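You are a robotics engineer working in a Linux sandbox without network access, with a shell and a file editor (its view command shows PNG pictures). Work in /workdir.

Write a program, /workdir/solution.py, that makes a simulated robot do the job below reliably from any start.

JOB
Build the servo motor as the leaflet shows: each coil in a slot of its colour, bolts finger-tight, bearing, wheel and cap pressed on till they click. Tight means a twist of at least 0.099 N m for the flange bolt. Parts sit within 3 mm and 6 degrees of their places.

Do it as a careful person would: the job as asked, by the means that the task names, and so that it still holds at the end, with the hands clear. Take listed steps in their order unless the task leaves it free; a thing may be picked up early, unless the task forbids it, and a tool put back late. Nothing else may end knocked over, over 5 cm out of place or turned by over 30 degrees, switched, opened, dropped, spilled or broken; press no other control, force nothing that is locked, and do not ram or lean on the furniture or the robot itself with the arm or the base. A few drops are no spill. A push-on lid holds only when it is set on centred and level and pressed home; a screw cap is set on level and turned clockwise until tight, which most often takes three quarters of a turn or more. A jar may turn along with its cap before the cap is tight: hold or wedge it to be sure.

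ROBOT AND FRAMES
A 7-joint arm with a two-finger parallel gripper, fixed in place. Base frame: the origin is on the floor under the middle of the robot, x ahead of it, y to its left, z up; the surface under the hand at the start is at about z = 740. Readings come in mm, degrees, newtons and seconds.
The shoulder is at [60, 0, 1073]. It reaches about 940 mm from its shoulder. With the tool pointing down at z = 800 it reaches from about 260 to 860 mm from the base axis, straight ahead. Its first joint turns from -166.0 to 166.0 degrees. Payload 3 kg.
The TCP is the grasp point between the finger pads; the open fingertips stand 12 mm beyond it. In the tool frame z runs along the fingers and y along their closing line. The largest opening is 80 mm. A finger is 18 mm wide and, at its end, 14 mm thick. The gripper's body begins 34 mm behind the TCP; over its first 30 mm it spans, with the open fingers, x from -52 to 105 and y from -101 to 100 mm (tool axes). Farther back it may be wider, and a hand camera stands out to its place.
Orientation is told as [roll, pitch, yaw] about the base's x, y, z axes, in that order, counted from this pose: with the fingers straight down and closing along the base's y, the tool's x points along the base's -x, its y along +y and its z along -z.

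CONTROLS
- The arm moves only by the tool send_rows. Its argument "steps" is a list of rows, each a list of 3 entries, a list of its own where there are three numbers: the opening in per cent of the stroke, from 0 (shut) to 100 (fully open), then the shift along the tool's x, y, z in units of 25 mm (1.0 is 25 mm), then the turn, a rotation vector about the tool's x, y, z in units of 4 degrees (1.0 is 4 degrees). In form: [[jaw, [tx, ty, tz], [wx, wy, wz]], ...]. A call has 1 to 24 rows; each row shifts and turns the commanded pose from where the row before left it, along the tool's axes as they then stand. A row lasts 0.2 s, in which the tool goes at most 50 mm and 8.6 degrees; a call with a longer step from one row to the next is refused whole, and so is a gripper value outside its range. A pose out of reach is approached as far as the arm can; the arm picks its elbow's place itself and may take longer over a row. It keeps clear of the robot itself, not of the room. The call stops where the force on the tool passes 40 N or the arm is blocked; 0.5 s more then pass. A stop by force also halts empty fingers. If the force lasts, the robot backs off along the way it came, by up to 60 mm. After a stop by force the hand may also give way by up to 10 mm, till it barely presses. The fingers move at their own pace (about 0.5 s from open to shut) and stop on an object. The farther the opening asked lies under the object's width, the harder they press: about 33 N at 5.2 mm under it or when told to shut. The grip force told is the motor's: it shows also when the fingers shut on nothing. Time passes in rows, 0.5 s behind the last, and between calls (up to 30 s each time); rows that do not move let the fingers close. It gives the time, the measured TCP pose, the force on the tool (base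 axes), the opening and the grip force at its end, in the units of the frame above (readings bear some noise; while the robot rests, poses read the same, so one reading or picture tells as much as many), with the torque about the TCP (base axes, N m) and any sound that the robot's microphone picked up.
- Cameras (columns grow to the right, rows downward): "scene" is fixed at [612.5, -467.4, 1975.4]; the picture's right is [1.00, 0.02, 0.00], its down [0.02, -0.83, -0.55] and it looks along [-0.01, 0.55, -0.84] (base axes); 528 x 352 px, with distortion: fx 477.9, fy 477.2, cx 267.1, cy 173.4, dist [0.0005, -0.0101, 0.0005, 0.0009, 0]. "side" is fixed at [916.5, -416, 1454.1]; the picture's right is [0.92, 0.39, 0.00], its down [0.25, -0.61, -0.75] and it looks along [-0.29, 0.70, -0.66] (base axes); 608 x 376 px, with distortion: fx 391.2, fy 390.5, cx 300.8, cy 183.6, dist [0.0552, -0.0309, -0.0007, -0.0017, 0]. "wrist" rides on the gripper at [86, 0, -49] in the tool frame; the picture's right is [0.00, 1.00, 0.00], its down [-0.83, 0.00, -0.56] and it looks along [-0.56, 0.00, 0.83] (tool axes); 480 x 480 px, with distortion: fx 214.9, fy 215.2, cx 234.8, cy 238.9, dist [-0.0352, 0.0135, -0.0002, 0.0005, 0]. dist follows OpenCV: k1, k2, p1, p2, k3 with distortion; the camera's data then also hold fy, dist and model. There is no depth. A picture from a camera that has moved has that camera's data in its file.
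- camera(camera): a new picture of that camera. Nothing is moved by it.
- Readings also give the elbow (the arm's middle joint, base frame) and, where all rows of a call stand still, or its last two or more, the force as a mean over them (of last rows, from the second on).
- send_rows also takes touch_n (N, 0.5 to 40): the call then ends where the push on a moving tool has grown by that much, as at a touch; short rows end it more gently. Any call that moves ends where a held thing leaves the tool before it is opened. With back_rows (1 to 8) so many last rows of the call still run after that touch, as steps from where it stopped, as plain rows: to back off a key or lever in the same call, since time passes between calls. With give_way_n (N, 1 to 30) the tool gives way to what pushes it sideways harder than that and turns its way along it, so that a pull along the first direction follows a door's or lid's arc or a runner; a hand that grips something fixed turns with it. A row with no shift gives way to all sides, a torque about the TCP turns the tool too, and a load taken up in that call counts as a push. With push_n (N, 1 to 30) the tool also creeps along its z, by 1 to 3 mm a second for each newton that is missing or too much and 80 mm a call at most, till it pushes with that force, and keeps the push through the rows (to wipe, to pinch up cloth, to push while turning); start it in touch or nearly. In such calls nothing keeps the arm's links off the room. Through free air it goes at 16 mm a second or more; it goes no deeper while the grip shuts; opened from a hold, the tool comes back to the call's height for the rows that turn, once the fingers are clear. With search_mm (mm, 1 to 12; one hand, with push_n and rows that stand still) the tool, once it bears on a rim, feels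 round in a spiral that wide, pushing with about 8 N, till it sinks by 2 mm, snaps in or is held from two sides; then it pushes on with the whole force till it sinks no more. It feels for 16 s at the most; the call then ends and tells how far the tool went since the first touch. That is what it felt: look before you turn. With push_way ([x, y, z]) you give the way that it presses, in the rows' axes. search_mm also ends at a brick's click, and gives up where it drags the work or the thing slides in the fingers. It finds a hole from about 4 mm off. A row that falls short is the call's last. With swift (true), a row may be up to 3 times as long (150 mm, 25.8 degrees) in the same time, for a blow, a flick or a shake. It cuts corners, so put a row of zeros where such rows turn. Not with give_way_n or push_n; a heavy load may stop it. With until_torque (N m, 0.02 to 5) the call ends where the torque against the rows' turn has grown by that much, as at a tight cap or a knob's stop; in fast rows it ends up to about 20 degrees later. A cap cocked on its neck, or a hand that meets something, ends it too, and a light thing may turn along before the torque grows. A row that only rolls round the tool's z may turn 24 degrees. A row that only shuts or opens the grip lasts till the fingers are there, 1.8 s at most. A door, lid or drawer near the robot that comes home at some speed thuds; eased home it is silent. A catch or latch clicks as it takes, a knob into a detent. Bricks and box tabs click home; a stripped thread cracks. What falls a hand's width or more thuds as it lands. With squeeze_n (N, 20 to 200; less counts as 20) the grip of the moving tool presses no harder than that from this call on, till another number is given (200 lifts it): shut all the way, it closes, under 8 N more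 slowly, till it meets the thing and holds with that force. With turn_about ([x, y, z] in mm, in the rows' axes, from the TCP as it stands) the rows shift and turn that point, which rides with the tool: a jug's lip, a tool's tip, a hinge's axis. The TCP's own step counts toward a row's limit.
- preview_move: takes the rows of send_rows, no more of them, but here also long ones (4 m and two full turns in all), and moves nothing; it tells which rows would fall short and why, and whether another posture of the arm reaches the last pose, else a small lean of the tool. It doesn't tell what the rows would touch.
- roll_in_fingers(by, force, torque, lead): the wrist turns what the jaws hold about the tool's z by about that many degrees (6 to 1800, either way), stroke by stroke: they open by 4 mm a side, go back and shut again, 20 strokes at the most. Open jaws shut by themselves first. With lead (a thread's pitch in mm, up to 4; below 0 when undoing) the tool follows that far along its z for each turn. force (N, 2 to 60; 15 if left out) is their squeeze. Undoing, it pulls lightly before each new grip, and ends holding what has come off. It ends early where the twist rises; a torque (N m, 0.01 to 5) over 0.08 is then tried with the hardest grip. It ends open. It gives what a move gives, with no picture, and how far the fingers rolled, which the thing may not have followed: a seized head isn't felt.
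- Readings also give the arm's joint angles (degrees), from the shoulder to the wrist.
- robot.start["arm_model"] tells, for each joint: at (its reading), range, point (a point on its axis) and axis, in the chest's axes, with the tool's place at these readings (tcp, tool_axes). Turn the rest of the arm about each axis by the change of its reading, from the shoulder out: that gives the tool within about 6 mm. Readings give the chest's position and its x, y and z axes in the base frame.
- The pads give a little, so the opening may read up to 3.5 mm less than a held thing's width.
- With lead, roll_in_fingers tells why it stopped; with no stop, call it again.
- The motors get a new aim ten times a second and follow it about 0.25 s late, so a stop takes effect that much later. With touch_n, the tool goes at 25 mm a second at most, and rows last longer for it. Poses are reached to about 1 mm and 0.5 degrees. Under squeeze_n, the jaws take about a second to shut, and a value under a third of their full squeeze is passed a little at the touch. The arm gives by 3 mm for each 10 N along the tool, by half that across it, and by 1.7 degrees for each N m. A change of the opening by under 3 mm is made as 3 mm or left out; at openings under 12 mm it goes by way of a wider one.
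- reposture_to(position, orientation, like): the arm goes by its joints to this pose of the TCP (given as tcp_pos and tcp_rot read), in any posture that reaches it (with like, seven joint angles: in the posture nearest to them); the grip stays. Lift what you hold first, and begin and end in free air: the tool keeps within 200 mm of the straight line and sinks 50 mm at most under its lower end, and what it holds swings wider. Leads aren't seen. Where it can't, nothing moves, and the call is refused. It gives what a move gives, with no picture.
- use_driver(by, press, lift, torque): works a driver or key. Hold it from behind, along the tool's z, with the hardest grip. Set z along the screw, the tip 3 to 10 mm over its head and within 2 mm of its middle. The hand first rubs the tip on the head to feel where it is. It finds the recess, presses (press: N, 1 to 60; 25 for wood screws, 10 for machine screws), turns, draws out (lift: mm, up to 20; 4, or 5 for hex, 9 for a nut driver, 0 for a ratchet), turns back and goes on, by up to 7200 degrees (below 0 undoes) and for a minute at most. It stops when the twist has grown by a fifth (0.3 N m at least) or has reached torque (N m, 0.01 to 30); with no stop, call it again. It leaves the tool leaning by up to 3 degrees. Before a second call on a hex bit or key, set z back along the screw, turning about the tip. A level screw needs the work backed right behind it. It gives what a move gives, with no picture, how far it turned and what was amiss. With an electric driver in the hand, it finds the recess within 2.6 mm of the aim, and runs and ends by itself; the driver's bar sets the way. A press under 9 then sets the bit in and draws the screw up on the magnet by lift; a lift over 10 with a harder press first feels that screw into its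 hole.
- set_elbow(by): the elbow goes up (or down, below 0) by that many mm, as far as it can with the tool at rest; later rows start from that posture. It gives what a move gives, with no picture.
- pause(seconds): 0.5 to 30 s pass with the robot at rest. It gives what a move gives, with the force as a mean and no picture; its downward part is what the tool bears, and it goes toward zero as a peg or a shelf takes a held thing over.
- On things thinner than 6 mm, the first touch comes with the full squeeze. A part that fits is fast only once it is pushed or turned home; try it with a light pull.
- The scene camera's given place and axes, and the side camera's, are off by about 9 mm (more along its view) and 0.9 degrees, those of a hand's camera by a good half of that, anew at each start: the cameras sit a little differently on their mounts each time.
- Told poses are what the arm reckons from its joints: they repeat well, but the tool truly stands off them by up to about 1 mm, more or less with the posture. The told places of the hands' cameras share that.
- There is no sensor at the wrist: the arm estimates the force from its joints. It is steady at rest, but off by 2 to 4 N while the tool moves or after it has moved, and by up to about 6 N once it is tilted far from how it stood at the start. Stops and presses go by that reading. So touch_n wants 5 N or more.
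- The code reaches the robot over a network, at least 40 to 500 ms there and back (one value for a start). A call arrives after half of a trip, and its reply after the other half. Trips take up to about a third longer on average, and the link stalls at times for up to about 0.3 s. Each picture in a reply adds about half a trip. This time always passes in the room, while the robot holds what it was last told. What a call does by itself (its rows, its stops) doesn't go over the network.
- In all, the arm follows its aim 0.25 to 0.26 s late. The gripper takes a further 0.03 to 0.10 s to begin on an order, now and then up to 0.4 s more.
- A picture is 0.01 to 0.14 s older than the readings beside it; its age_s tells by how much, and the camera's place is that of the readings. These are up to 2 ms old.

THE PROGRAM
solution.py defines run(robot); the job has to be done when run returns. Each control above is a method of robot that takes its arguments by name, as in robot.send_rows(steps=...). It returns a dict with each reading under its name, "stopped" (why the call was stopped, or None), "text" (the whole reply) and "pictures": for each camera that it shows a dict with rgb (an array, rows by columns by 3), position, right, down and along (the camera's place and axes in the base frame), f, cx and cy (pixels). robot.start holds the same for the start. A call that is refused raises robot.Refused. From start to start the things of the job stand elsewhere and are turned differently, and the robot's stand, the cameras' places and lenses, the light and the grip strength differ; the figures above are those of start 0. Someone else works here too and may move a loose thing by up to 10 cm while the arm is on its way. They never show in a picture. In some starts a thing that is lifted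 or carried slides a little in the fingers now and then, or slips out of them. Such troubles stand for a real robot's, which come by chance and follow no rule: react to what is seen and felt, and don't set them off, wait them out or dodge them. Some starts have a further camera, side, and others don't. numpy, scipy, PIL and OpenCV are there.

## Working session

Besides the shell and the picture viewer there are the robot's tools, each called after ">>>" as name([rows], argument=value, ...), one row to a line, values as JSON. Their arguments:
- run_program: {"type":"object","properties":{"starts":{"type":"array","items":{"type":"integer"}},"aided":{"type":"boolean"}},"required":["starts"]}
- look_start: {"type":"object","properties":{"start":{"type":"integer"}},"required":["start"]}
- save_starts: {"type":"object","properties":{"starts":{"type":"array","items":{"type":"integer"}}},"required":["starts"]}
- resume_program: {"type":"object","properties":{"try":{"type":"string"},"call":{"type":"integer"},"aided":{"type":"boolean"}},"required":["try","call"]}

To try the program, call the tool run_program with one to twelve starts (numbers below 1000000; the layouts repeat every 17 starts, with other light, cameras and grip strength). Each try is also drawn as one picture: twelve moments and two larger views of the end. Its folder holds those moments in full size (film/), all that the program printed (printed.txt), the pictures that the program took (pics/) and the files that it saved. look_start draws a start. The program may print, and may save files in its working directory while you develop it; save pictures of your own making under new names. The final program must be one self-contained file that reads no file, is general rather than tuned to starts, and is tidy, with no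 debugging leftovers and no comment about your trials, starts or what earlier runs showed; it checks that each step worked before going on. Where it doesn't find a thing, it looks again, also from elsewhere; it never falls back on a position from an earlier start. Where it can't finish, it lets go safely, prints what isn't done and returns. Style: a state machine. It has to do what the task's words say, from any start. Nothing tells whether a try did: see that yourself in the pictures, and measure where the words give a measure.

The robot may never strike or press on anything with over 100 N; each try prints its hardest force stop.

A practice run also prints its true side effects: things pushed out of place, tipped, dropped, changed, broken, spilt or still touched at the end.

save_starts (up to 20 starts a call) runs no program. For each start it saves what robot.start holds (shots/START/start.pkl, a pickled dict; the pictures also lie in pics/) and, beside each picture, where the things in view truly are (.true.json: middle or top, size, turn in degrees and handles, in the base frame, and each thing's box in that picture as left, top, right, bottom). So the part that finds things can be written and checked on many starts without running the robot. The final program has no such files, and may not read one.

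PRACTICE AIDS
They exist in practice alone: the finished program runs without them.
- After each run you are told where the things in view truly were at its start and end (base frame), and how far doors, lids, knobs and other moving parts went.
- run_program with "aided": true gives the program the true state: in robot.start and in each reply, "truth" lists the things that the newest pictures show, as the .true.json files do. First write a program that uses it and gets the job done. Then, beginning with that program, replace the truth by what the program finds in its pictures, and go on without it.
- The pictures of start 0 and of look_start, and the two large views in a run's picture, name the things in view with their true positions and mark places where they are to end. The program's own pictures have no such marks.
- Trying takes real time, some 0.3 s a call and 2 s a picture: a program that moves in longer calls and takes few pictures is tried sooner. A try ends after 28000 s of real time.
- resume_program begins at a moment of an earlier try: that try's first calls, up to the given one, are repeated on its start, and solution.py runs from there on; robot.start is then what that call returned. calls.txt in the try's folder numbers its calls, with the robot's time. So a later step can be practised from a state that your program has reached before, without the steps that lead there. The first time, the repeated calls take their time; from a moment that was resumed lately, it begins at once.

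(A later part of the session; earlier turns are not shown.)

```bash
cd /workdir && cat src/j_grips.py src/k_plan.py src/l_arm.py
```

```text
# -------------------------------------------------------------------------------------------------- ways to hold things

Grip = namedtuple('Grip', 'pose width cost final')
"""The tool's pose in a model's axes and the width between the pads. A final grip will do for fitting the part."""


def dip(tilt):
    """How far the fingers of a tilted tool reach below its grasp point."""
    return FINGERTIP * abs(np.cos(np.radians(tilt))) + 9 * abs(np.sin(np.radians(tilt)))


def pinch(frame, width, tilt, x, z, cost, final=False, flips=(0,)):
    """Grips that close along a frame's y. They come down its z, or from its x side by so much tilt."""
    return [Grip(frame @ shift(x, 0, z) @ turn(Y, tilt) @ DOWN @ turn(Z, flip), width, cost, final) for flip in flips]


def top_grips(width, level, frames=(np.eye(4),), limit=45, cost=0.0):
    """Grips from above whose fingertips end at a level."""
    return [grip for frame in frames for tilt in (0, 10, -10, 20, -20, 30, -30, 40, -40, 50, -50)
            for grip in pinch(frame, width, tilt, 0, level + dip(tilt), cost + (tilt / 15) ** 2, abs(tilt) <= limit)]


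def side_grips(width, levels, tilts, beyond, frames=(np.eye(4),), cost=0.0, final=False):
    """Grips from the side whose fingertips reach so far beyond the frame's z axis."""
    return [grip for frame in frames for level in levels for tilt in tilts for i, depth in enumerate(beyond)
            for grip in pinch(frame, width, tilt, dip(90 - tilt) - depth, level, cost + 2 * i, final, (0, 180))]


def coil_grips():
    radial, across = [turn(Z, 90), turn(Z, -90)], [shift(6, 0, 0), shift(6, 0, 0) @ turn(Z, 180)]
    lengthwise = [shift(2, 0, 29) @ turn(X, side) @ turn(Y, spin) for side in (90, -90) for spin in (0, 180)]
    return (top_grips(21, 46, radial, limit=20) + top_grips(21, 49, radial, limit=0, cost=4)
            + side_grips(21, (46, 30), (40, 50, 60, 75, 90, 110, 130, 155, 180), (6, 2, 0, -2), radial, cost=8)
            + top_grips(30, 44, across, limit=-1, cost=16)
            + side_grips(30, (46, 30), (35, 50, 70, 90, 130), (8, 4), across, cost=20)
            + side_grips(61, (0,), (45, 67, 90, 113, 135), (6,), lengthwise, cost=22))


def bolt_grips():
    """Best is the shank held aslant, with the fingers just clear of the flange and of the bench."""
    lying = inverse(resting(BOLT, (1, 0, 0.08))) @ turn(Z, np.array([90, -90]))
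    out = (side_grips(8, (34, 24), (75, 90, 110, 130), (4, 2.5, 1), cost=7)
           + side_grips(15, (55,), (45, 65, 90, 115), (5, 3), cost=14)
           + top_grips(57, 1.3, lying, limit=-1, cost=9) + top_grips(57, 4, lying, limit=-1, cost=15))
    for tilt in (40, 47, 55, 63):
        sine, cosine = np.sin(np.radians(tilt)), np.cos(np.radians(tilt))
        for cost, depth in enumerate((5, 3.5, 2)):
            x = dip(90 - tilt) - depth
            level = 45.5 - (9 + (7 - x) * cosine) / sine
            out += pinch(np.eye(4), 8, tilt, x, level, 2 * cost + ((tilt - 47) / 12) ** 2, True, (0, 180))
    return out


@functools.lru_cache(maxsize=None)
def grips_for(model):
    if model in COILS.values():
        grips = coil_grips()
    else:
        grips = {RING: top_grips(13.5, 5, [shift(0, 33.75, 0), shift(0, -33.75, 0)], limit=30),
                 ROTOR: top_grips(12, 110) + side_grips(50, (62, 68), (45, 52, 60, 75, 90), (9,), cost=8),
                 BEARING: top_grips(32, 2.5), WHEEL: top_grips(28, 2.5), BOLT: bolt_grips(),
                 REAR: top_grips(44, 40, turn(Z, np.arange(0, 90, 15))),
                 CAP: top_grips(54, 12) + side_grips(54, (20,), (45, 60, 90, 120, 135, 180), (9,), cost=12)}[model]
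    return [grip for grip in grips if model.distance(carry(grip.pose, PALM_POINTS)).min() > 3]


HEAD_GRIP = Grip(shift(0, 0, 62) @ DOWN, 14, 0, True)


def skews_for(model, final):
    """By how much the hand may lean across its pads and twist about the upright, for them to set the thing straight."""
    if model in COILS.values():
        return grid((0, 6, -6, 12, -12), (0,) if final else (0, 15, -15))
    if model is BOLT:
        return grid((0,), (0, 15, -15) + (() if final else (30, -30, 45, -45)))
    return np.zeros((1, 2))


# ----------------------------------------------------------------------------------------------------------- planning

STEEPEST = 64.0
STAND_OFF = 75.0
TRAVEL_GAP = 25.0
Stop = namedtuple('Stop', 'pose joints opening cost')
"""A pose of the tool, a posture that reaches it, the opening that fits in there, and how awkward it is."""
Plan = namedtuple('Plan', 'grip pick goal place cost')


def gaps(points, things, within):
    """How far points are from the nearest of the things, up to a limit."""
    out = np.full(points.shape[:-1], within)
    if points.size:
        low, high = points.reshape(-1, 3).min(0), points.reshape(-1, 3).max(0)
        for thing in things:
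            if length(np.clip(thing.middle, low, high) - thing.middle) < thing.model.radius + within:
                out = np.minimum(out, thing.distance(points, within))
    return out


def turns_of(model):
    """The turns about its axis that leave a model as it is."""
    return turn(Z, np.arange(0, 360, model.period or 15))


def levelled(thing):
    """The pose of a thing; a round one that does not stand upright is turned till its y is level."""
    if thing.model.period or thing.tilt < 8:
        return thing.pose
    return thing.pose @ turn(Z, bearing_of(thing.pose[2, :3]))


def followed(tool, thing, before):
    """A tool's pose, moved along with a thing; a round thing's turn about its own axis counts for nothing."""
    now = thing.pose
    if not thing.model.period:
        now = now @ turn(Z, difference(np.eye(4), inverse(now) @ before)[1][2])
    return now @ inverse(before) @ tool


def squared(hold, grip):
    """A thing's pose in the tool once the pads have centred it and laid it flat against them."""
    grasp = hold @ grip.pose
    lean = np.cross(grasp[:3, 1], Y)
    about = grasp[:3, 3]
    return shift(about * [1, 0, 1]) @ turn(unit(lean), angle_between(grasp[:3, 1], Y)) @ shift(-about) @ hold


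class Planner:
    """Finds grips, viewpoints and ways for the arm that keep clear of the things on the bench."""

    def __init__(self, kinematics):
        self.kinematics = kinematics

    def link_gaps(self, joints, things, floor=TABLE):
        tools, points, _ = self.kinematics.forward(joints)
        forearm = points[:, 3:4] + np.linspace(0, 1, 6)[:, None] * (points[:, 4:5] - points[:, 3:4])
        balls = np.concatenate([carry(tools, WRIST_BALLS[:, :3]), forearm], 1)
        distances = np.minimum(gaps(balls, things, 110.0), balls[..., 2] - floor)
        return (distances - np.r_[WRIST_BALLS[:, 3], [FOREARM_RADIUS] * 6]).min(1)

    @staticmethod
    def crowding(poses, openings, things, spare):
        """How tight it is around the hand; endless where it has not even so much room to spare."""
        fingers, out = carry(poses, finger_points(openings)), np.full(len(poses), np.inf)
        finger_gap = gaps(fingers, things, 12.0 + spare).min(1) - spare
        free = (finger_gap > 0.6) & (fingers[..., 2].min(1) > TABLE + 0.9 + spare)
        palm = carry(poses[free], PALM_POINTS)
        palm_gap = np.minimum(gaps(palm, things, 25.0 + spare), palm[..., 2] - TABLE).min(1) - spare
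        out[free] = np.where(palm_gap > 3, 6 * np.exp(-finger_gap[free] / 2.5) + 12 * np.exp(-palm_gap / 6), np.inf)
        return out

    def appraise(self, poses, openings, things, spare=0.0, corridor=True):
        """How awkward poses of the tool are, with their ways in and out, and postures for them."""
        kinematics, openings = self.kinematics, np.broadcast_to(openings, len(poses))
        slant, joints = angle_between(poses[:, :3, 2], -Z), np.zeros((len(poses), 7))
        cost = np.where(slant < STEEPEST, (slant / 35) ** 2, np.inf)
        ways = [poses] + [poses @ shift(0, 0, -back) for back in (25, 55) * corridor]
        for i, way in enumerate(ways + [shift(30 * Z) @ poses] * corridor):
            left = np.flatnonzero(np.isfinite(cost))
            for some in np.array_split(left, len(left) // 200 + 1):
                cost[some] += self.crowding(way[some], openings[some], things, spare) * (0.2 if i else 1)
        left = np.flatnonzero(np.isfinite(cost))
        if len(left):
            joints[left], reached = kinematics.solve(poses[left])
            slack = kinematics.slack(joints[left])
            for way in [poses @ shift(0, 0, -STAND_OFF), shift(60 * Z) @ poses] * corridor:
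                raised, also = kinematics.solve(way[left], joints[left], settle=False, rounds=8)
                reached, slack = reached & also, np.minimum(slack, kinematics.slack(raised))
            room = np.minimum(self.link_gaps(joints[left], things) - spare, 40)
            strain = 6 * np.exp(-slack / 8) + 8 * np.exp(-np.maximum(room, 0) / 10) + kinematics.stretch(joints[left])
            cost[left] += np.where(reached & (slack > 4) & (room > 5) & (strain < 99), strain, np.inf)
        return cost, joints

    def picks(self, thing, grips, things, skews):
        """For each grip, the best way to come at a thing with it."""
        turns = turns_of(thing.model)[:1 if thing.model.period == 0 and 8 < thing.tilt < 172 else None]
        tools = levelled(thing) @ turns[:, None] @ np.array([grip.pose for grip in grips])
        tools = nudge(tools @ turn(X, skews[:, 0])[:, None, None], 0, skews[:, None, None, 1:] * Z)
        tools, skew = tools.reshape(-1, len(grips), 4, 4), np.repeat(abs(skews).sum(1), len(turns))[:, None]
        widths = [grip.width for grip in grips] / np.cos(np.radians(skew)) + 18 * np.tan(np.radians(skew))
        best = [Stop(None, None, 0, np.inf)] * len(grips)
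        for extra, play in ((0, 16), (1.5, 10), (4, 6)):
            extras = np.where(widths + play < 83, extra + 0.4 * skew, np.inf)
            tried, joints = extras < [stop.cost for stop in best], np.zeros((*widths.shape, 7))
            cost = np.where(tried, extras, np.inf)
            more, joints[tried] = self.appraise(tools[tried], (widths + play)[tried], things)
            cost[tried] += more
            for j, i in enumerate(cost.argmin(0)):
                if cost[i, j] < best[j].cost:
                    best[j] = Stop(tools[i, j], joints[i, j], widths[i, j] + play, cost[i, j])
        return best

    def places(self, grip, goals, extras, things, near=None):
        """The best of the goals to bring a thing to that is held with a grip, and the way to stand there."""
        opening = min(grip.width + 6, 80)
        cost, joints = self.appraise(goals @ grip.pose, opening, things)
        cost += extras + (0 if near is None else length(joints - near) / 40)
        i = cost.argmin()
        return goals[i], Stop(goals[i] @ grip.pose, joints[i], opening, cost[i])

    def plan(self, thing, goals, extras, things, final):
        """The best way to take a thing to one of the goals, or None."""
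        grips = [grip for grip in grips_for(thing.model) if grip.final or not final]
        picks, best = self.picks(thing, grips, things, skews_for(thing.model, final)), Plan(None, None, None, None, np.inf)
        for grip, pick in sorted(zip(grips, picks), key=lambda pair: pair[0].cost + pair[1].cost):
            if grip.cost + pick.cost < best.cost:
                goal, place = self.places(grip, goals, extras, things)
                if grip.cost + pick.cost + place.cost < best.cost:
                    best = Plan(grip, pick, goal, place, grip.cost + pick.cost + place.cost)
        return best if best.grip else None

    def viewpoint(self, points, things, screens, near, distance, eyes):
        """A stop from which the camera sees the points, near a posture but not near the given eyes; or None."""
        middle, choices = points.mean(0), grid(np.arange(0, 360, 30), (-30, -12, 8), (distance, distance + 60))
        cameras = (shift(middle) @ turn(Z, choices[:, 0]) @ turn(Y, choices[:, 1]) @ DOWN
                   @ pose(CAMERA_MOUNT[:3, :3], -choices[:, 2:] * CAMERA_MOUNT[:3, 2]))
        poses = cameras @ inverse(CAMERA_MOUNT)
        cost, joints = self.appraise(poses, 80, things, spare=22.0, corridor=False)
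        cost += length(joints - near) / 40 + (choices[:, 2] - distance) / 20
        for i in np.flatnonzero(np.isfinite(cost)):
            eye = cameras[i, :3, 3]
            hidden = np.any([thing.cast(eye, unit(points - eye)) < length(points - eye) - 1 for thing in screens], 0)
            cost[i] += 20 * hidden.mean() + sum(12 * ramp(angle_between(eye - middle, other - middle), 42, 15)
                                                for other in eyes)
        i = cost.argmin()
        return Stop(poses[i], joints[i], 80, cost[i]) if np.isfinite(cost[i]) else None

    def course(self, corners, start, end):
        """Postures and poses, a row apart, on the way by the joints through the corners from one pose to another."""
        steps = np.linspace(0, len(corners) - 1, 120)
        joints = np.transpose([np.interp(steps, np.arange(len(corners)), joint) for joint in np.transpose(corners)])
        poses, share = self.kinematics.forward(joints)[0], steps[:, None] / steps[-1]
        first, last = np.concatenate(difference(poses[0], start)), np.concatenate(difference(poses[-1], end))
        poses = nudge(poses, *np.split(first + share * (last - first), 2, 1))
        move, spin = difference(poses[:-1], poses[1:])
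        effort = np.r_[0, np.cumsum(np.maximum(length(move) / 44, length(spin) / 7.4) + 1e-6)]
        marks = np.interp(np.linspace(0, effort[-1], int(effort[-1]) + 2), effort, np.arange(len(effort)))
        before = np.minimum(marks.astype(int), len(move) - 1)
        rest = (marks - before)[:, None]
        return joints[before], nudge(poses[before], rest * move[before], rest * spin[before])

    def raised(self, joints, height):
        tool = self.kinematics.forward(joints[None])[0]
        out = (tool[0, :3, 3] - self.kinematics.shoulder) * [1, 1, 0]
        goal = shift(height * (Z - 0.5 * unit(out) * ramp(length(out), 550, 750))) @ tool
        return self.kinematics.solve(goal, joints, settle=False, rounds=10)[0][0]

    def route(self, joints, start, stop, opening, load, things):
        """The lowest way to a stop that keeps the hand and its load clear of everything."""
        points = np.concatenate([finger_points(opening)[::3], PALM_POINTS[::2], load])
        best, heights = (-np.inf, None), grid(*[(0, 50, 110, 180, 260)] * 2)
        for up, down in heights[np.argsort(heights.sum(1), kind='stable')]:
            corners = [self.raised(end, height) for end, height in ((joints, up), (stop.joints, down)) if height]
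            postures, poses = self.course([joints, *corners, stop.joints], start, stop.pose)
            swept = carry(np.concatenate([poses, nudge(poses[:-1], *np.divide(difference(poses[:-1], poses[1:]), 2))]),
                          points)
            room = np.minimum(gaps(swept, things, 30.0), swept[..., 2] - TABLE - 45).min(1)
            room[:len(poses)] = np.minimum(room[:len(poses)], self.link_gaps(postures, things))
            wanted = np.min([room[end] - 1 + 0.2 * length(swept - swept[end]).min(1) for end in (0, len(poses) - 1)], 0)
            margin = (room - np.minimum(wanted, TRAVEL_GAP)).min()
            best = max(best, (margin, (postures, poses)), key=lambda option: option[0])
            if margin >= 0:
                break
        return best[1]


# ------------------------------------------------------------------------------------------------------------ the arm

class Arm:
    """The robot's controls, in terms of poses."""

    def __init__(self, robot):
        self.robot, self.mount, self.jaw = robot, CAMERA_MOUNT, 100.0
        self.clicked = False
        self.read(robot.start)

    def read(self, reply):
        self.pose = pose(Rotation.from_euler('xyz', reply['tcp_rot'], degrees=True).as_matrix(), reply['tcp_pos']) @ DOWN
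        self.joints, self.force = np.array(reply['joint angles']), np.array(reply['contact_force'])
        self.opening, self.stopped, self.text = reply['grip_width'], reply.get('stopped'), reply.get('text', '')
        self.clicked |= any(sound in self.text for sound in ('snap', 'click'))

    def row(self, step=np.eye(4)):
        return [float(self.jaw), (step[:3, 3] / 25).tolist(), (rotation_vector(step[:3, :3]) / 4).tolist()]

    def send(self, rows, **options):
        """Runs the rows, and tells whether they ran to their end."""
        for i in range(0, len(rows), 24):
            self.read(self.robot.send_rows(steps=rows[i:i + 24], **options))
            if self.stopped:
                return False
        return True

    def follow(self, poses, **options):
        steps = inverse(np.concatenate([self.pose[None], poses[:-1]])) @ poses
        return self.send([self.row(step) for step in steps] + [self.row()], **options)

    def move(self, goal, step=30.0):
        return self.follow(line(self.pose, goal, step, 6.0))

    def creep(self, goal, touch=8.0, gentle=12.0):
        """Goes straight to the goal, over the last stretch very slowly, unless it touches something."""
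        whole = max(length(difference(self.pose, goal)[0]), 1e-3)
        near = nudge(self.pose, *np.multiply(difference(self.pose, goal), max(0.0, 1 - gentle / whole)))
        return self.follow(np.concatenate([line(self.pose, near, 12.0, 4.0), line(near, goal, 2.5)]), touch_n=touch)

    def is_at(self, goal, within=4.0):
        move, spin = difference(self.pose, goal)
        return length(move) < within and length(spin) < within

    def open_to(self, opening):
        self.jaw = min(opening / 0.8, 100.0)
        self.send([self.row()])

    def press(self, force, search=None):
        options = {'search_mm': search} if search else {}
        self.send([self.row()] * 8, push_n=force, push_way=(-self.pose[2, :3]).tolist(), **options)

    def unload(self, rest):
        """Rises till the tool bears on nothing harder than it did at rest."""
        for _ in range(4):
            push = self.force[2] - rest[2]
            if push > 3.5:
                self.move(shift(0.3 * push * Z) @ self.pose)

    def reposture(self, goal, joints):
        angles = Rotation.from_matrix((goal @ DOWN)[:3, :3]).as_euler('xyz', degrees=True)
        try:
            self.read(self.robot.reposture_to(position=goal[:3, 3].tolist(), orientation=angles.tolist(),
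                                              like=joints.tolist()))
        except self.robot.Refused:
            pass

    def roll(self, angle, torque, lead):
        self.read(self.robot.roll_in_fingers(by=angle, force=20, torque=torque, lead=lead))
        self.jaw = self.opening / 0.8

    def look(self):
        view = View(self.robot.camera(camera='wrist')['pictures']['wrist'], self.pose, self.opening)
        view.mount(self.mount)
        return view
```

```bash
cd /workdir && cat src/m_job.py
```

```text
# ------------------------------------------------------------------------------------------------------------ the job

Step = namedtuple('Step', 'model level entry push clicks')
"""A part's foot is at 'level' over the bench when it is home, and clear of the motor at 'entry'."""
STEPS = ([Step(COILS[colour], 52, 116, 10, False) for colour in (RED, YELLOW, BLUE) for _ in range(3)]
         + [Step(RING, 108, 117, 8, False), Step(ROTOR, 16, 125, 10, False), Step(BEARING, 126, 160, 30, True),
            Step(REAR, 91.5, 160, 12, False)] + [Step(BOLT, 91, 133, 8, False)] * 4
         + [Step(WHEEL, 143, 160, 26, True), Step(CAP, 128.5, 160, 28, True)])
SLOT_RADIUS = 37.7
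BOLT_TORQUE, BOLT_LEAD, BOLT_HOME = 0.2, 1.25, 81.5
PATIENCE = 14
Target = namedtuple('Target', 'goals extras entry push home')
"""Poses to bring a part to, their costs, the level that it is lowered from, the push, and whether it is home there."""


class Trouble(Exception):
    """A move has not gone as planned."""


class Job:
    """The state machine. Each state is a method that gives the next one."""

    def __init__(self, robot):
        self.start, self.arm, self.planner = robot.start, Arm(robot), Planner(Kinematics(robot.start))
        self.bench = Bench(self.planner.kinematics.shoulder * [1, 1, 0] + TABLE * Z)
        self.steps, self.slots, self.loose_bolts = list(STEPS), [], []
        self.part = self.hold = self.plan = self.target = self.clue = None
        self.views, self.attempts, self.sweeps, self.failures = [], 0, 0, Counter()

    def run(self):
        state = self.survey
        while state:
            try:
                state = state()
            except Trouble:
                state = self.recover

    # Moving and looking

    def others(self):
        return self.bench.things(self.part)

    def obstacles(self):
        return self.bench.things() if self.hold is None else self.others()

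    def watch_load(self):
        if self.hold is not None:
            self.part.pose = self.arm.pose @ self.hold
            if self.arm.opening < self.plan.grip.width - 5:
                raise Trouble

    def travel(self, stop):
        arm = self.arm
        load = np.zeros((0, 3)) if self.hold is None else carry(self.hold, self.part.model.shell[::12])
        for _ in range(4):
            postures, poses = self.planner.route(arm.joints, arm.pose, stop, arm.opening, load, self.obstacles())
            arm.follow(poses[1:])
            self.watch_load()
            if 'force' in (arm.stopped or ''):
                raise Trouble
            move, spin = difference(poses, arm.pose)
            planned = postures[np.argmin(length(move) + 6 * length(spin))]
            drift, here = abs(arm.joints - planned).max(), arm.pose
            if drift > (25 if arm.is_at(stop.pose, 8) else 8):
                for joints in np.linspace(arm.joints, planned, int(drift / 33) + 2)[1:]:
                    arm.reposture(here, joints)
                    self.watch_load()
            if arm.is_at(stop.pose, 8):
                return
        raise Trouble

    def beside(self, stop, tool):
        """The stop at another pose of the tool, near a known one."""
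        return stop._replace(pose=tool, joints=self.planner.kinematics.solve(tool[None], stop.joints, False)[0][0])

    def look_at(self, points, things, distance, count=1, eyes=()):
        """New views of the points from different sides."""
        views = []
        for _ in range(count):
            stop = self.planner.viewpoint(points, self.bench.things(), things, self.arm.joints, distance,
                                          [*eyes, *(view.eye for view in views)])
            if stop:
                self.arm.jaw = 100.0
                self.travel(stop)
                views.append(self.arm.look())
        return views

    def look_at_thing(self, thing, count=1, eyes=()):
        points = carry(thing.pose, thing.model.shell[::len(thing.model.shell) // 30])
        return self.look_at(points, self.bench.things(thing), 125 + thing.model.radius, count, eyes)

    def sweep(self):
        """Views of the whole bench: outward in one arc, and straight down in a wider one."""
        scene, angles = View(self.start['pictures']['scene']), np.arange(-150, 151, 5.0)
        places = self.bench.base + heading(angles)[:, None] * np.arange(300, 900, 20.0)[:, None]
        mat = angles[(sample(classify(scene.rgb), scene.project(places)[0])[..., MAT] > 128).mean(1) > 0.25]
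        low, high = np.array([mat.min(), mat.max()]) + (0, 9, -9)[self.sweeps % 3]
        self.sweeps += 1
        inner = turn(Z, spread(low, high, 28)[::-1]) @ shift(390, 0, 275) @ DOWN
        outer = turn(Z, spread(low, high, 19)) @ shift(690, 0, 300) @ pose(np.c_[-Y, -X, -Z]) @ inverse(CAMERA_MOUNT)
        poses, views = shift(self.bench.base) @ np.concatenate([inner, outer]), []
        self.arm.jaw = 100.0
        for tool, cost, joints in zip(poses, *self.planner.appraise(poses, 80, self.bench.things(), 10.0, False)):
            if np.isfinite(cost):
                self.travel(Stop(tool, joints, 80, cost))
                views.append(self.arm.look())
        return views

    def remount(self, views, mount):
        self.arm.mount = mount
        for view in views:
            view.mount(mount)

    def measure_in_hand(self, view):
        """Finds how the part sits in the fingers: about as expected, or slid."""
        axes, others, trials = self.arm.pose[:3, :3], self.others(), []
        for doubt in ((1, 0.3, 1, 1, 2.5, 1), (6, 0.4, 6, 1.5, 14, 1.5)):
            trial = Thing(self.part.model, self.arm.pose @ self.hold)
            if trials:
                grope(trial, [view], others, doubt, axes, rounds=7)
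            fit(trial, [view], others, doubt, axes=axes)
            trial.score = (rate(trial, [view], others) or 0) - 0.06 * len(trials)
            trials.append(trial)
        self.part.pose = max(trials, key=lambda trial: trial.score).pose
        self.hold = inverse(self.arm.pose) @ self.part.pose

    # Where parts go

    def seats(self):
        """The free places in the motor for the part of this step."""
        step, housing = self.steps[0], self.bench.the(HOUSING).pose
        if step.model is BOLT:
            holes = self.bench.the(REAR).pose @ shift(LUG_PLACES)
            seats = shift(holes[:, :3, 3] * [1, 1, 0] + (TABLE + step.level) * Z)
        elif step.model in COILS.values():
            angles = np.array([angle for angle, colour in self.slots if COILS[colour] is step.model], float)
            seats = housing @ turn(Z, angles) @ shift(SLOT_RADIUS, 0, step.level)
        else:
            seats = housing[None] @ shift(step.level * Z)
        taken = [thing.pose[:2, 3] for thing in self.bench.fitted if thing.model is step.model]
        return np.array([seat for seat in seats if all(length(seat[:2, 3] - place) > 12 for place in taken)])

    def home(self):
        """Where the hand takes the part of this step. A bolt is let go when it is well into its hole."""
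        step = self.steps[0]
        short = np.array([17.0, 20, 24]) if step.model is BOLT else np.zeros(1)
        goals = (self.seats()[:, None] @ turns_of(step.model)).reshape(-1, 4, 4)
        return Target((shift(short[:, None] * Z)[:, None] @ goals).reshape(-1, 4, 4),
                      np.repeat(short - short[0], len(goals)), TABLE + step.entry, step.push, True)

    def resting_places(self):
        """Where the part may be put down to be gripped anew, the most useful first."""
        model, stand = self.part.model, self.bench.the(STAND)
        spots = shift(self.bench.free_spots(self.part))[:, None] @ turn(Z, np.arange(0, 360, 30))
        if model is ROTOR and stand and (self.part.tilt > 8 or self.hold is not None):
            yield Target(stand.pose @ shift(6 * Z) @ turns_of(model), 0, TABLE + 43, 8, False)
        ups = {BOLT: [[(1, 0, 0.08), (-1, 0, 0.08)]], ROTOR: [[X, -X]], CAP: [[Z], [X, -X]]}.get(model, [[Z]])
        for group in ups + [[(-0.29, 1, 0), (-0.29, -1, 0)]] * (model in COILS.values()):
            rests = np.array([resting(model, up) for up in group])
            yield Target((spots[:, :, None] @ rests).reshape(-1, 4, 4), 0, None, 0, False)

    # States

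    def survey(self):
        """Looks over the bench, learns how the camera sits, and finds the motor, its slots and the parts."""
        bench, views = self.bench, self.sweep()
        self.remount(views, calibrate(views)[0])
        bench.trace_outline(views)
        stack = bench.stack(views)
        for model, count in ((HOUSING, 1), (LEAFLET, 1), (TRAY, 1), (RACK, 1), (STAND, 1), (POST, 4)):
            bench.find(stack, views, model, count, bench.fixed)
        housing = bench.the(HOUSING)
        if housing is None:
            bench.fixed.clear()
            return self.survey if self.sweeps < 3 else self.finish
        bench.take_stock(views, Counter([ROTOR]))
        close = self.look_at(carry(housing.pose, 56 * heading(spread(0, 360, 20)) + 96 * Z), [housing], 200, 5)
        views += close
        self.remount(views, calibrate(views)[0])
        fit(housing, close, bench.things(housing), (5, 5, 3, 0.01, 0.01, 3), (4, 3, 2, 1.3, 1, 1))
        up = np.mean([view.tool[2, :3] for view in close], 0)
        self.remount(views, shift(up / (up @ up) * (TABLE - housing.pose[2, 3])) @ self.arm.mount)
        for thing in bench.fixed:
            seen = close if thing is housing else best_views(thing, views, bench.things(thing))
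            fit(thing, seen, bench.things(thing), (3, 3, 1.5, 0.01, 0.01, 2))
        housing.pose = shift(*housing.pose[:2, 3], TABLE) @ turn(Z, bearing_of(housing.pose[:3, 0]))
        self.slots = read_slots(housing, close, bench.things(housing))
        bench.take_stock(views, self.wanted())
        return self.choose

    def wanted(self):
        return Counter(step.model for step in self.steps)

    def choose(self):
        """Takes up the next step of the leaflet, with the handiest of its parts."""
        self.part = self.hold = None
        self.attempts += 1
        if self.attempts > PATIENCE:
            return self.finish
        if self.loose_bolts and not self.wanted()[BOLT]:
            return self.tighten
        if not self.steps:
            return self.finish
        parts = [thing for thing in self.bench.loose if thing.model is self.steps[0].model]
        if not parts:
            return self.search
        self.part = min(parts, key=lambda thing: 500 * self.failures[thing] - 500 * thing.score
                        + length(thing.middle - self.bench.base))
        return self.inspect

    def search(self):
        """Looks for missing parts: around where one was last seen, or else all over the bench."""
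        clue, self.clue = self.clue, None
        if clue is None:
            views = self.sweep()
        else:
            views = self.look_at(clue * [1, 1, 0] + 90 * heading(spread(0, 360, 30)) + (TABLE + 10) * Z,
                                 self.bench.things(), 250, 4)
        self.bench.take_stock(views, self.wanted(), clue)
        return self.choose

    def lose(self):
        """Notes that the part is not where it was thought to be."""
        self.bench.loose.remove(self.part)
        self.bench.mistakes.append(self.part)
        self.clue, self.part, self.hold = self.part.middle, None, None
        return self.search

    def inspect(self):
        """Takes a close look at the part."""
        self.views = self.look_at_thing(self.part, 1 if self.part.tilt < 8 else 2)
        if (self.bench.confirm(self.part, self.views) or 0) < PLAUSIBLE:
            return self.lose()
        return self.prepare

    def prepare(self):
        """Plans to take the part to the motor, or else to where it can be gripped better."""
        for self.target in [self.home()] * (self.part.model is self.steps[0].model) + list(self.resting_places()):
            self.plan = self.planner.plan(self.part, *self.target[:2], self.others(), self.target.home)
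            if self.plan:
                return self.approach
        self.failures[self.part] += 1
        return self.choose

    def approach(self):
        """Brings the open hand before the part, and makes sure that the part is still there."""
        part, pick, expected = self.part, self.plan.pick, self.part.pose
        self.arm.jaw = max(pick.opening, 50) / 0.8
        self.travel(self.beside(pick, pick.pose @ shift(0, 0, -STAND_OFF)))
        view = self.arm.look()
        self.views.append(view)
        self.bench.confirm(part, self.views)
        score = rate(part, [view], self.others())
        if score is not None and score < 0.7 * PLAUSIBLE:
            return self.lose()
        change = part.pose @ inverse(expected)
        if length(carry(change, pick.pose[None, :3, 3])[0] - pick.pose[:3, 3]) > 4 and len(self.views) < 5:
            return self.prepare
        self.plan = self.plan._replace(pick=pick._replace(pose=followed(pick.pose, part, expected)))
        return self.grasp

    def grasp(self):
        """Closes in on the part, shuts the fingers on it and lifts it."""
        arm, pick, grip = self.arm, self.plan.pick, self.plan.grip
        arm.open_to(pick.opening)
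        if not arm.creep(pick.pose) and not arm.is_at(pick.pose, 2.5):
            raise Trouble
        arm.open_to(0)
        if not -4.5 < arm.opening - grip.width < 2.5:
            raise Trouble
        self.hold = squared(inverse(arm.pose) @ self.part.pose, grip)
        arm.move(shift(60 * Z) @ arm.pose, 15.0)
        self.watch_load()
        self.measure_in_hand(arm.look())
        return self.carry

    def entry(self, goal):
        """The pose of the part from which it is lowered to a goal."""
        return shift((self.target.entry - goal[2, 3] if self.target.entry else 12) * Z) @ goal

    def carry(self):
        """Takes the part to just over its goal, and checks there how it sits in the fingers."""
        for _ in range(3):
            grip = self.plan.grip._replace(pose=inverse(self.hold))
            goal, place = self.planner.places(grip, self.target.goals, self.target.extras, self.others(),
                                              self.arm.joints)
            if not np.isfinite(place.cost):
                return self.put_back
            self.plan = self.plan._replace(goal=goal, place=place)
            hover = shift(22 * Z) @ self.entry(goal) @ grip.pose
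            if self.views is None and self.arm.is_at(hover, 12):
                return self.insert
            self.travel(self.beside(place, hover))
            view, self.views = self.arm.look(), None
            self.measure_in_hand(view)
            self.sight = self.sighting(view)
        return self.put_back

    def sighting(self, view):
        """How far from where it was reckoned the hand's camera now sees that which takes the part."""
        guide = self.bench.the({BEARING: ROTOR, REAR: ROTOR, BOLT: REAR, WHEEL: REAR, CAP: REAR}.get(self.part.model,
                                                                                                    HOUSING))
        if not self.target.home or guide is None:
            return np.zeros(3)
        seen = Thing(guide.model, guide.pose)
        fit(seen, [view], self.bench.things(guide), (0.7, 0.7, 0.3, 0.01, 0.01, 0.1))
        return (seen.middle - guide.middle) * [1, 1, 0]

    def put_back(self):
        """Finds a place to put the part down, as it cannot go on with this grip."""
        grip = self.plan.grip._replace(pose=inverse(self.hold))
        self.failures[self.part] += 1
        if self.target.home:
            for self.target in self.resting_places():
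                if np.isfinite(self.planner.places(grip, self.target.goals, 0, self.others())[1].cost):
                    return self.carry
        raise Trouble

    def insert(self):
        """Lowers the part by feel, and presses it home."""
        arm, target, goal = self.arm, self.target, shift(self.sight) @ self.plan.goal
        tool, entry = inverse(self.hold), self.entry(goal)
        if target.home and self.part.model in (BEARING, REAR) and self.bench.the(ROTOR):
            rotor = self.bench.the(ROTOR)
            entry = shift((carry(rotor.pose, ROTOR.height * Z[None])[0] + self.sight - entry[:3, 3]) * [1, 1, 0]) @ entry
        arm.move(shift(6 * Z) @ entry @ tool, 15.0)
        arm.move(entry @ tool)
        rest, arm.clicked = arm.force, False
        clicks = target.home and self.steps[0].clicks

        def missing():
            self.watch_load()
            return self.part.pose[2, 3] - goal[2, 3]

        arm.creep(shift(-2.5 * Z) @ goal @ tool, 7.0)
        for search in (None, 3, 5) if clicks else (3, 5):
            if target.push and (not arm.clicked if clicks else missing() > 1.8):
                arm.press(target.push, search)
        seated = missing() < 2.5 or (clicks and arm.clicked) or not target.push
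        arm.unload(rest)
        if seated:
            return self.release
        self.failures[self.part] += 1
        arm.move(shift((entry[2, 3] + 22 - self.part.pose[2, 3]) * Z) @ arm.pose, 12.0)
        self.watch_load()
        self.views = []
        return self.carry if self.failures[self.part] % 3 else self.put_back

    def release(self):
        """Lets go of the part and draws back."""
        arm = self.arm
        self.watch_load()
        arm.open_to(self.plan.place.opening)
        self.hold = None
        if self.part.model is BOLT:
            arm.open_to(24)
        arm.move(arm.pose @ shift(0, 0, -25), 10.0)
        arm.jaw = max(arm.jaw, 70.0)
        arm.move(arm.pose @ shift(0, 0, 25 - STAND_OFF))
        return self.check if self.target.home else self.inspect

    def check(self):
        """Makes sure that the part sits in its place."""
        part, others = self.part, self.others()
        seat = min(self.seats(), key=lambda seat: length(seat[:3, 3] - part.pose[:3, 3]))
        seat = min(seat @ turns_of(part.model), key=lambda option: length(difference(option, part.pose)[1]))
        views = [self.arm.look()]
        if part.model in (ROTOR, BEARING, REAR, BOLT):
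            views += self.look_at_thing(part, 1, [views[0].eye])
        part.pose = seat
        fit(part, views, others, (1.5, 1.5, 1.5, 1.5, 1.5, 2), (3, 2, 1.3, 1, 1))
        part.score = rate(part, views, others)
        self.bench.loose.remove(part)
        self.bench.fitted.append(part)
        self.loose_bolts += [part] * (part.model is BOLT)
        self.steps.pop(0)
        self.attempts = 0
        return self.choose

    def tighten(self):
        """Turns a bolt in with the fingers till it is tight."""
        arm, bolt = self.arm, self.loose_bolts[0]
        goals = shift(bolt.pose[:3, 3]) @ turns_of(BOLT)
        _, stop = self.planner.places(HEAD_GRIP, goals, 0, self.bench.things(bolt), arm.joints)
        arm.jaw = 26 / 0.8
        self.travel(self.beside(stop, shift(40 * Z) @ stop.pose))
        arm.creep(stop.pose)
        for _ in range(4):
            arm.roll(1800, BOLT_TORQUE, BOLT_LEAD)
            if 'twist' in arm.text or arm.stopped:
                break
        arm.open_to(26)
        arm.move(shift(45 * Z) @ arm.pose, 15.0)
        bolt.pose = shift(*bolt.pose[:2, 3], TABLE + BOLT_HOME)
        self.loose_bolts.pop(0)
        self.attempts = 0
        return self.choose

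    def recover(self):
        """Frees the hand after a mishap, and looks at the part again."""
        arm = self.arm
        if self.part is not None:
            self.failures[self.part] += 1
            arm.open_to(arm.opening + 12)
        self.hold = None
        arm.move(shift(50 * Z) @ arm.pose, 15.0)
        return self.choose if self.part is None else self.lose()

    def finish(self):
        """Takes the hand out of the way and tells what is left."""
        self.arm.move(shift(60 * Z) @ self.arm.pose)
        left = [f'{count} x {model.name}' for model, count in self.wanted().items()]
        left += [f'tightening {len(self.loose_bolts)} x bolt'] * bool(self.loose_bolts)
        print('Not done: ' + ', '.join(left) if left else 'The motor is built.')


def run(robot):
    Job(robot).run()
```

```bash
cd /workdir && cat src/z_dev.py od.py ed.py t.py pl.py fake.py par.sh; ls; ls runs
```

```text
# ---- development logging
import pickle,time,traceback,resource
np.set_printoptions(suppress=True,linewidth=250,precision=1)
LOG=open('log.txt','w');DATA=dict(pics=[],states=[]);T0=time.time()
def log(*a): print(*a,file=LOG,flush=True)
class Spy:
    def __init__(s,r): s.r=r;s.start=r.start;s.Refused=r.Refused;s.t=0;s.n=0;s.job=None
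    def __getattr__(s,name):
        def call(**k):
            s.n+=1
            try: d=getattr(s.r,name)(**k)
            except s.r.Refused as e: log('   REFUSED',name,e);raise
            s.t=d.get('time') or s.t;J=s.job
            if name=='camera':
                p=dict(d['pictures']['wrist']);p['rgb']=cv2.imencode('.png',np.ascontiguousarray(p['rgb']))[1];p.update(tool=J.arm.pose,w=J.arm.opening,state=len(DATA['states'])-1,truth=d.get('truth'),hold=J.hold)
                DATA['pics'].append(p);log('   pic',len(DATA['pics'])-1)
            else:
                extra=[l for l in d['text'].split('\n') if not l.startswith(('time','tcp_','contact_f','moment','grip_w','grasp_f','joint a','elbow','chest','stops so','mean f'))]
                o={a:b for a,b in k.items() if a not in('steps','push_way','position','orientation','like')}
                log(f"   #{s.n} t{s.t:.0f} {name[:4]}{len(k.get('steps',[])) or ''}",o or '',np.array(d['tcp_pos']),'F',np.array(d['contact_force']),'w',d['grip_width'],' | '.join(extra)[:300 if name[:4]=='roll' else 110])
            return d
        return call
def spy_state(name):
    f=getattr(Job,name)
    def g(s):
        p=s.part
        DATA['states'].append(dict(name=name,mount=s.arm.mount,slots=s.slots,steps=len(s.steps),hold=s.hold,part=p and (p.model.name,p.pose),**{k:[(t.model.name,t.pose,t.score) for t in getattr(s.bench,k)] for k in('fixed','loose','fitted')}))
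        log(f'{name.upper()} [{len(DATA["states"])-1}]',*((p.model.name,p.middle,f'yaw{bearing_of(p.pose[:3,0]):.1f} tilt{p.tilt:.1f} s{p.score or 0:.2f}') if p else ()),f'real{time.time()-T0:.0f} cpu{time.process_time():.0f}')
        try: r=f(s)
        except Trouble: log('  TROUBLE',traceback.format_exc().strip().split('\n')[-4:-2]);raise
        if name in('survey','search'): log('  ',*(f'{t.model.name}{t.middle.round()}t{t.tilt:.0f}s{t.score:.2f}' for t in s.bench.loose+s.bench.fixed[:1]),s.slots[:3] if name=='survey' else '')
        if name=='prepare' and s.plan: P=s.plan;log(f'   plan home={s.target.home} w{P.grip.width} grip{P.grip.cost:.1f} pick{P.pick.cost:.1f}/{angle_between(P.pick.pose[:3,2],-Z):.0f} open{P.pick.opening:.0f} place{P.place.cost:.1f}/{angle_between(P.place.pose[:3,2],-Z):.0f}',P.goal[:3,3])
        if name=='carry' and r.__name__=='insert': log('   goal',s.plan.goal[:3,3],'sight',s.sight)
        if name=='check' and p: log('   checked',p.middle,f'tilt{p.tilt:.1f} yaw{bearing_of(p.pose[:3,0]):.1f} s{p.score or 0:.2f}')
        return r
    g.__name__=name;setattr(Job,name,g)
for n in 'survey choose search inspect prepare approach grasp carry put_back insert release check tighten recover finish'.split(): spy_state(n)
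def _m(s,view,f=Job.measure_in_hand):
    b=s.part.pose=s.arm.pose@s.hold;f(s,view);R=s.arm.pose[:3,:3];c=shift(s.part.model.middle);m,w=difference(b@c,s.part.pose@c)
    log('   inhand',m@R,w@R,f's{rate(s.part,[view],s.others()) or 0:.2f}')
Job.measure_in_hand=_m
def _c(s,t,v,f=Bench.confirm):
    a=t.middle;r=f(s,t,v)
    if len(v)<4: log('   confirm',t.model.name,t.middle-a,f'tilt{t.tilt:.0f}',r and round(r,2))
    return r
Bench.confirm=_c
def run(robot):
    S=Spy(robot);J=S.job=Job(S)
    DEV(J)
    try: J.run()
    except Exception: log(traceback.format_exc());print(traceback.format_exc()[-600:])
    log('END t',S.t,'mem',resource.getrusage(0).ru_maxrss//1000,'cpu',time.process_time())
    DATA['start']=robot.start;pickle.dump(DATA,open('log.pkl','wb'))
def DEV(J): pass
"offline helpers for the real modules"
import sys,time,pickle,json,os; sys.path.insert(0,'/workdir')
from lib import *
from dev import sheet
np.set_printoptions(suppress=True,linewidth=200,precision=2)
def survey(s,run='009'):
    L=pickle.load(open(f'/workdir/runs/{run}_start{s}/log.pkl','rb'))
    V=[View(p,p['tool'],p['w']) for p in L['views']]
    for v,p in zip(V,L['views']): v.tag=p['tag'];v.mount(CAMERA_MOUNT)
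    f=f'/workdir/runs/{run}_start{s}/cal.pkl'
    if not os.path.exists(f): pickle.dump(calibrate(V),open(f,'wb'))
    M,P=pickle.load(open(f,'rb'))
    for v in V: v.mount(M)
    T={}
    for p in L['views']:
        for t in p['truth'] or []: T[(t['name'],tuple(np.round(np.array(t['centre'])/3)))]=t
    return V,M,P,list(T.values()),L['start']
def ortho(V,c,z,half,st,yaw=0,g=10):
    a,b=np.meshgrid(np.arange(-half,half,st),np.arange(half,-half,-st))
    P=np.array([c[0],c[1],TABLE+z])+a[...,None]*heading(yaw)+b[...,None]*heading(yaw+90);S=0;W=1e-9
    for v in V:
        u,d=v.project(P);w=sample(v.clear,u)*(d>20)*(np.maximum(v.eye[2]-P[...,2],0)/length(v.eye-P)**2)**4;w=w*1e10
        S=S+w[...,None]*cv2.remap(v.rgb,u.astype(np.float32),None,cv2.INTER_CUBIC);W=W+w
    from meas import grid as gr
    return gr((S/W[...,None]).astype(np.uint8)[:,:,::-1].copy(),half,st,g)
def draw(v,things,c=None,rad=50,size=400,others=()):
    if c is None: s=size/480;M=np.array([[s,0,0],[0,s,0.]])
    else:
        u,d=v.project(np.array(c,float));s=size/2/(215*rad/length(c-v.eye));M=np.array([[s,0,size/2-s*u[0]],[0,s,size/2-s*u[1]]])
    im=cv2.warpAffine(np.ascontiguousarray((v.rgb*(.6+.4*v.clear[...,None])).astype(np.uint8)[:,:,::-1]),M,(size,size),flags=cv2.INTER_CUBIC)
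    for t in things:
        p,_,o=t.model.contours(carry(inverse(t.pose),v.eye[None])[0]);ok=v.sees(carry(t.pose,p+.3*o),[t,*others])
        for u in v.project(carry(t.pose,p[ok]))[0]@M[:,:2].T+M[:,2]:
            if abs(u).max()<2000: cv2.circle(im,(int(u[0]*16),int(u[1]*16)),12 if c is not None else 2,(255,0,255),-1,cv2.LINE_AA,4)
    return np.ascontiguousarray(im[::-1,::-1])
NAMES={'red coil':'red coil','yellow coil':'yellow coil','blue coil':'blue coil','rotor':'servo rotor','busbar ring':'busbar ring','rear housing':'rear housing','bearing':'sealed bearing','bolt':'flange bolt'}
def terr(t,T):
    c=[x for x in T if x['name']==NAMES.get(t.model.name)]
    if not c: return None,None
    x=min(c,key=lambda x:length(t.middle-x['centre']));return t.middle-x['centre'],x
import lib
MODELS={m.name:m for m in [HOUSING,LEAFLET,TRAY,RACK,POST,STAND,REAR,CAP,RING,ROTOR,BEARING,WHEEL,BOLT,*COILS.values()]}
def world(s): return [Thing(MODELS[n],p,score=c) for n,p,c in pickle.load(open(f'/tmp/w{s}.pkl','rb'))]
def oldviews(run='003_start0',f='ba.pkl'):
    V=[]
    for p in pickle.load(open(f'/workdir/runs/{run}/{f}','rb')):
        v=View(p,p['R'] is not None and pose(p['R'],p['tcp']),p.get('w',80));cam=v.camera;v.mount(inverse(v.tool)@cam);v.tag=p['tag'];V.append(v)
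    return V
def lying(m,c,az,tilt=95):
    R=turn(Z,az+180)@turn(Y,180-tilt);return shift(np.array(c,float))@R@shift(-m.middle)
class Run:
    def __init__(s,name):
        s.D=pickle.load(open(f'/workdir/runs/{name}/log.pkl','rb'));s.S=s.D['states'];s.P=s.D['pics'];s.start=s.D['start']
    def view(s,i,mount=None):
        p=dict(s.P[i]);p['rgb']=cv2.imdecode(p['rgb'],1);v=View(p,p['tool'],p['w']);v.mount(s.S[-1]['mount'] if mount is None else mount);v.i=i;return v
    def views(s,*states,mount=None): return [s.view(i,mount) for i,p in enumerate(s.P) if p['state'] in states]
    def bench(s,k):
        B=Bench(np.array([60,0,TABLE]))
        for n in ('fixed','loose','fitted'): setattr(B,n,[Thing(MODELS[m],p,score=c) for m,p,c in s.S[k][n]])
        return B
    def part(s,k,B=None):
        m,p=s.S[k]['part']
        if B is None: return Thing(MODELS[m],p)
        t=min((t for t in B.things() if t.model.name==m),key=lambda t:length(t.pose[:3,3]-p[:3,3]));return t
def sub(f,*pairs):
    p='/workdir/src/'+f;s=open(p).read()
    for a,b in zip(pairs[::2],pairs[1::2]):
        assert a in s,(f,a);s=s.replace(a,b)
    open(p,'w').write(s)
def between(f,a,b,new):
    p='/workdir/src/'+f;s=open(p).read();i=s.index(a);j=s.index(b,i+1) if b else len(s)
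    open(p,'w').write(s[:i]+new+s[j:])
from od import *
import lib,resource
for s in map(int,sys.argv[1:]):
    V,M,P,T,st=survey(s);t=time.time();B=Bench(np.array([60,0,TABLE]))
    B.trace_outline(V)
    S=B.stack(V)
    for m,n in ((HOUSING,1),(LEAFLET,1),(TRAY,1),(RACK,1),(STAND,1),(POST,4)): B.find(S,V,m,n,B.fixed)
    B.take_stock(V,Counter(x.model for x in STEPS));o='';last=None
    for c in B.loose:
        e,x=terr(c,T);m=c.model
        o+=(f'  {m.name[:4]} ' if m is not last else '|')+f'{c.score:.2f}'[1:]+(f' {c.middle.round()}' if x and length(e)>3 else '')+(f' y{wrap(bearing_of(c.pose[:3,0])-x["yaw"]):.0f} t{c.tilt:.0f}/{x["tilt"]:.0f}' if 'coil' in m.name and x and (abs(wrap(bearing_of(c.pose[:3,0])-x["yaw"]))>4 or abs(c.tilt-x['tilt'])>3) else '');last=m
    print(s,len(B.fixed),len(B.loose),f'{time.time()-t:.0f}s',o)
    pickle.dump([(t.model.name,t.pose,t.score) for t in B.things()],open(f'/tmp/w{s}.pkl','wb'))
from od import *
class R:
    def __init__(s,st): s.start=st
for s in map(int,sys.argv[1:]):
    V,M,P,T,st=survey(s);J=Job(R(st));B=J.bench;B.trace_outline(V)
    for t in world(s): (B.fixed if t.model in (HOUSING,LEAFLET,TRAY,RACK,POST,STAND) else B.loose).append(t)
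    H=B.the(HOUSING);H.pose=shift(*H.pose[:2,3],TABLE)@turn(Z,bearing_of(H.pose[:3,0]))
    for t in B.loose:
        if B.rested(t) is not None: t.pose=B.rested(t)
    J.slots=read_slots(H,[v for v in V if v.tag=='motor'],B.things(H));print(s,'yaw',bearing_of(H.pose[:3,0]).round(1),J.slots[0][0],''.join('ryb'[c] for a,c in J.slots))
    while J.steps:
        J.attempts=0;J.loose_bolts=[]
        if J.choose()!=J.inspect: print('  none',J.steps.pop(0).model.name);continue
        for k in range(4):
            t=time.time();r=J.prepare();p=J.plan;pt=J.part
            if r!=J.approach: print('  FAIL',pt.model.name,pt.middle,round(pt.tilt),round(pt.score,2),f'{time.time()-t:.1f}s');break
            sl=lambda T:int(angle_between(T[:3,2],-Z))
            if p.cost>8 or not J.target.home or time.time()-t>4: print(f'  {pt.model.name[:6]} r{length((pt.middle-B.base)[:2]):.0f} t{pt.tilt:.0f} home={J.target.home} w{p.grip.width} grip{p.grip.cost:.1f} pick{p.pick.cost:.1f}/{sl(p.pick.pose)} place{p.place.cost:.1f}/{sl(p.place.pose)} {time.time()-t:.1f}s')
            pt.pose=p.goal
            if J.target.home: break
        seat=min(J.seats(),key=lambda q:length(q[:3,3]-pt.pose[:3,3]))
        pt.pose=seat;B.loose.remove(pt);B.fitted.append(pt);J.steps.pop(0)
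        if pt.model is BOLT and not J.wanted()[BOLT]:
            for b in B.fitted[-4:]: b.pose=shift(*b.pose[:2,3],TABLE+BOLT_HOME)
"kinematic stand-in for the robot, to shake out plain errors; pictures are not real"
import sys,os;sys.path.insert(0,'/workdir');os.makedirs('/tmp/fk',exist_ok=True);os.chdir('/tmp/fk')
exec(open('/workdir/solution.py').read())
s=int(sys.argv[1]);L=pickle.load(open(f'/workdir/runs/009_start{s}/log.pkl','rb'))
MODELS={m.name:m for m in [HOUSING,LEAFLET,TRAY,RACK,POST,STAND,REAR,CAP,RING,ROTOR,BEARING,WHEEL,BOLT,*COILS.values()]}
class Fake:
    Refused=KeyError
    def __init__(s):
        s.start=L['start'];s.K=Kinematics(s.start);s.q=np.array(s.start['joint angles']);s.T=pose(DOWN[:3,:3],s.start['tcp_pos']);s.t=0;s.w=80;s.worst=0
    def reply(s,text=''): return dict(tcp_pos=s.T[:3,3].tolist(),tcp_rot=Rotation.from_matrix((s.T@DOWN)[:3,:3]).as_euler('xyz',degrees=True),contact_force=[0,0,0],grip_width=s.w,stopped=None,text=text,time=s.t,**{'joint angles':s.q})
    def send_rows(s,steps,**k):
        assert len(steps)<=24
        for j,m,w in steps:
            assert length(np.array(m))<=2 and length(np.array(w))*4<=8.6 and 0<=j<=100,(j,m,w)
            s.T=s.T@pose(rotation(np.array(w)*4),np.array(m)*25);q,ok=s.K.solve(s.T[None],s.q,False);s.q=q[0];s.t+=.2
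            if not ok[0]: log('   SHORT',s.q)
            s.w=j*.8 if j else JOB.plan.grip.width-.7
        s.t+=.7;return s.reply('heard: snap' if 'push_n' in k else '')
    def reposture_to(s,position,orientation,like):
        q=s.K.solve(s.T[None],like,False)[0][0];P=s.K.forward(s.q+np.linspace(0,1,9)[:,None]*(q-s.q))[0];log('   REPO',abs(q-s.q).max().round(),'dev',length(P[:,:3,3]-P[0,:3,3]).max().round());s.q=q;s.t+=2;return s.reply()
    def roll_in_fingers(s,**k): return s.reply('twist')
    def camera(s,camera): return dict(pictures=dict(wrist=L['views'][3]))
def survey(J):
    B=J.bench;V=[View(p,p['tool'],p['w']) for p in L['views']]
    for v in V: v.mount(CAMERA_MOUNT)
    J.sweep();B.trace_outline(V)
    for n,p,c in pickle.load(open(f'/tmp/w{s}.pkl','rb')): t=Thing(MODELS[n],p,score=c);(B.fixed if t.model in (HOUSING,LEAFLET,TRAY,RACK,POST,STAND) else B.loose).append(t)
    H=B.the(HOUSING);H.pose=shift(*H.pose[:2,3],TABLE)@turn(Z,bearing_of(H.pose[:3,0]));J.slots=read_slots(H,V[-5:],[]);J.look_at(carry(H.pose, 56 * heading(spread(0, 360, 20)) + 96 * Z), [H], 200, 5);return J.choose
Job.survey=survey;_fit=fit;fit=lambda *a,**k:np.ones(6);grope=lambda *a,**k:None;rate=lambda *a:.5
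def DEV(J):
    global JOB;JOB=J
run(Fake())
# par.sh script "args1" "args2"
export OMP_NUM_THREADS=1 OPENBLAS_NUM_THREADS=1 OPENCV_FOR_THREADS_NUM=1
python3 $1 $2 > /tmp/o1 2>&1 & python3 $1 $3 > /tmp/o2 2>&1; wait; cat /tmp/o1 /tmp/o2
a.py
ba.py
ba2.py
build.sh
dev.py
e1.py
e2.py
e3.py
e4.py
e5.py
e6.py
e7.py
e8.py
ed.py
fake.py
lg.sh
lib.py
log.txt
meas.py
od.py
par.sh
pics
pl.py
runs
shots
solution.py
src
st0.py
start0
t.py
t2.py
v
xlib.py
002_start0
003_start0
003_start17
003_start34
004_start0
005_start0
006_start0
007_start0
008_start0
009_start0
009_start1
009_start10
009_start11
009_start2
009_start3
009_start4
009_start5
009_start6
009_start7
009_start8
009_start9
010_start2
010_start7
011_start2
011_start7
```

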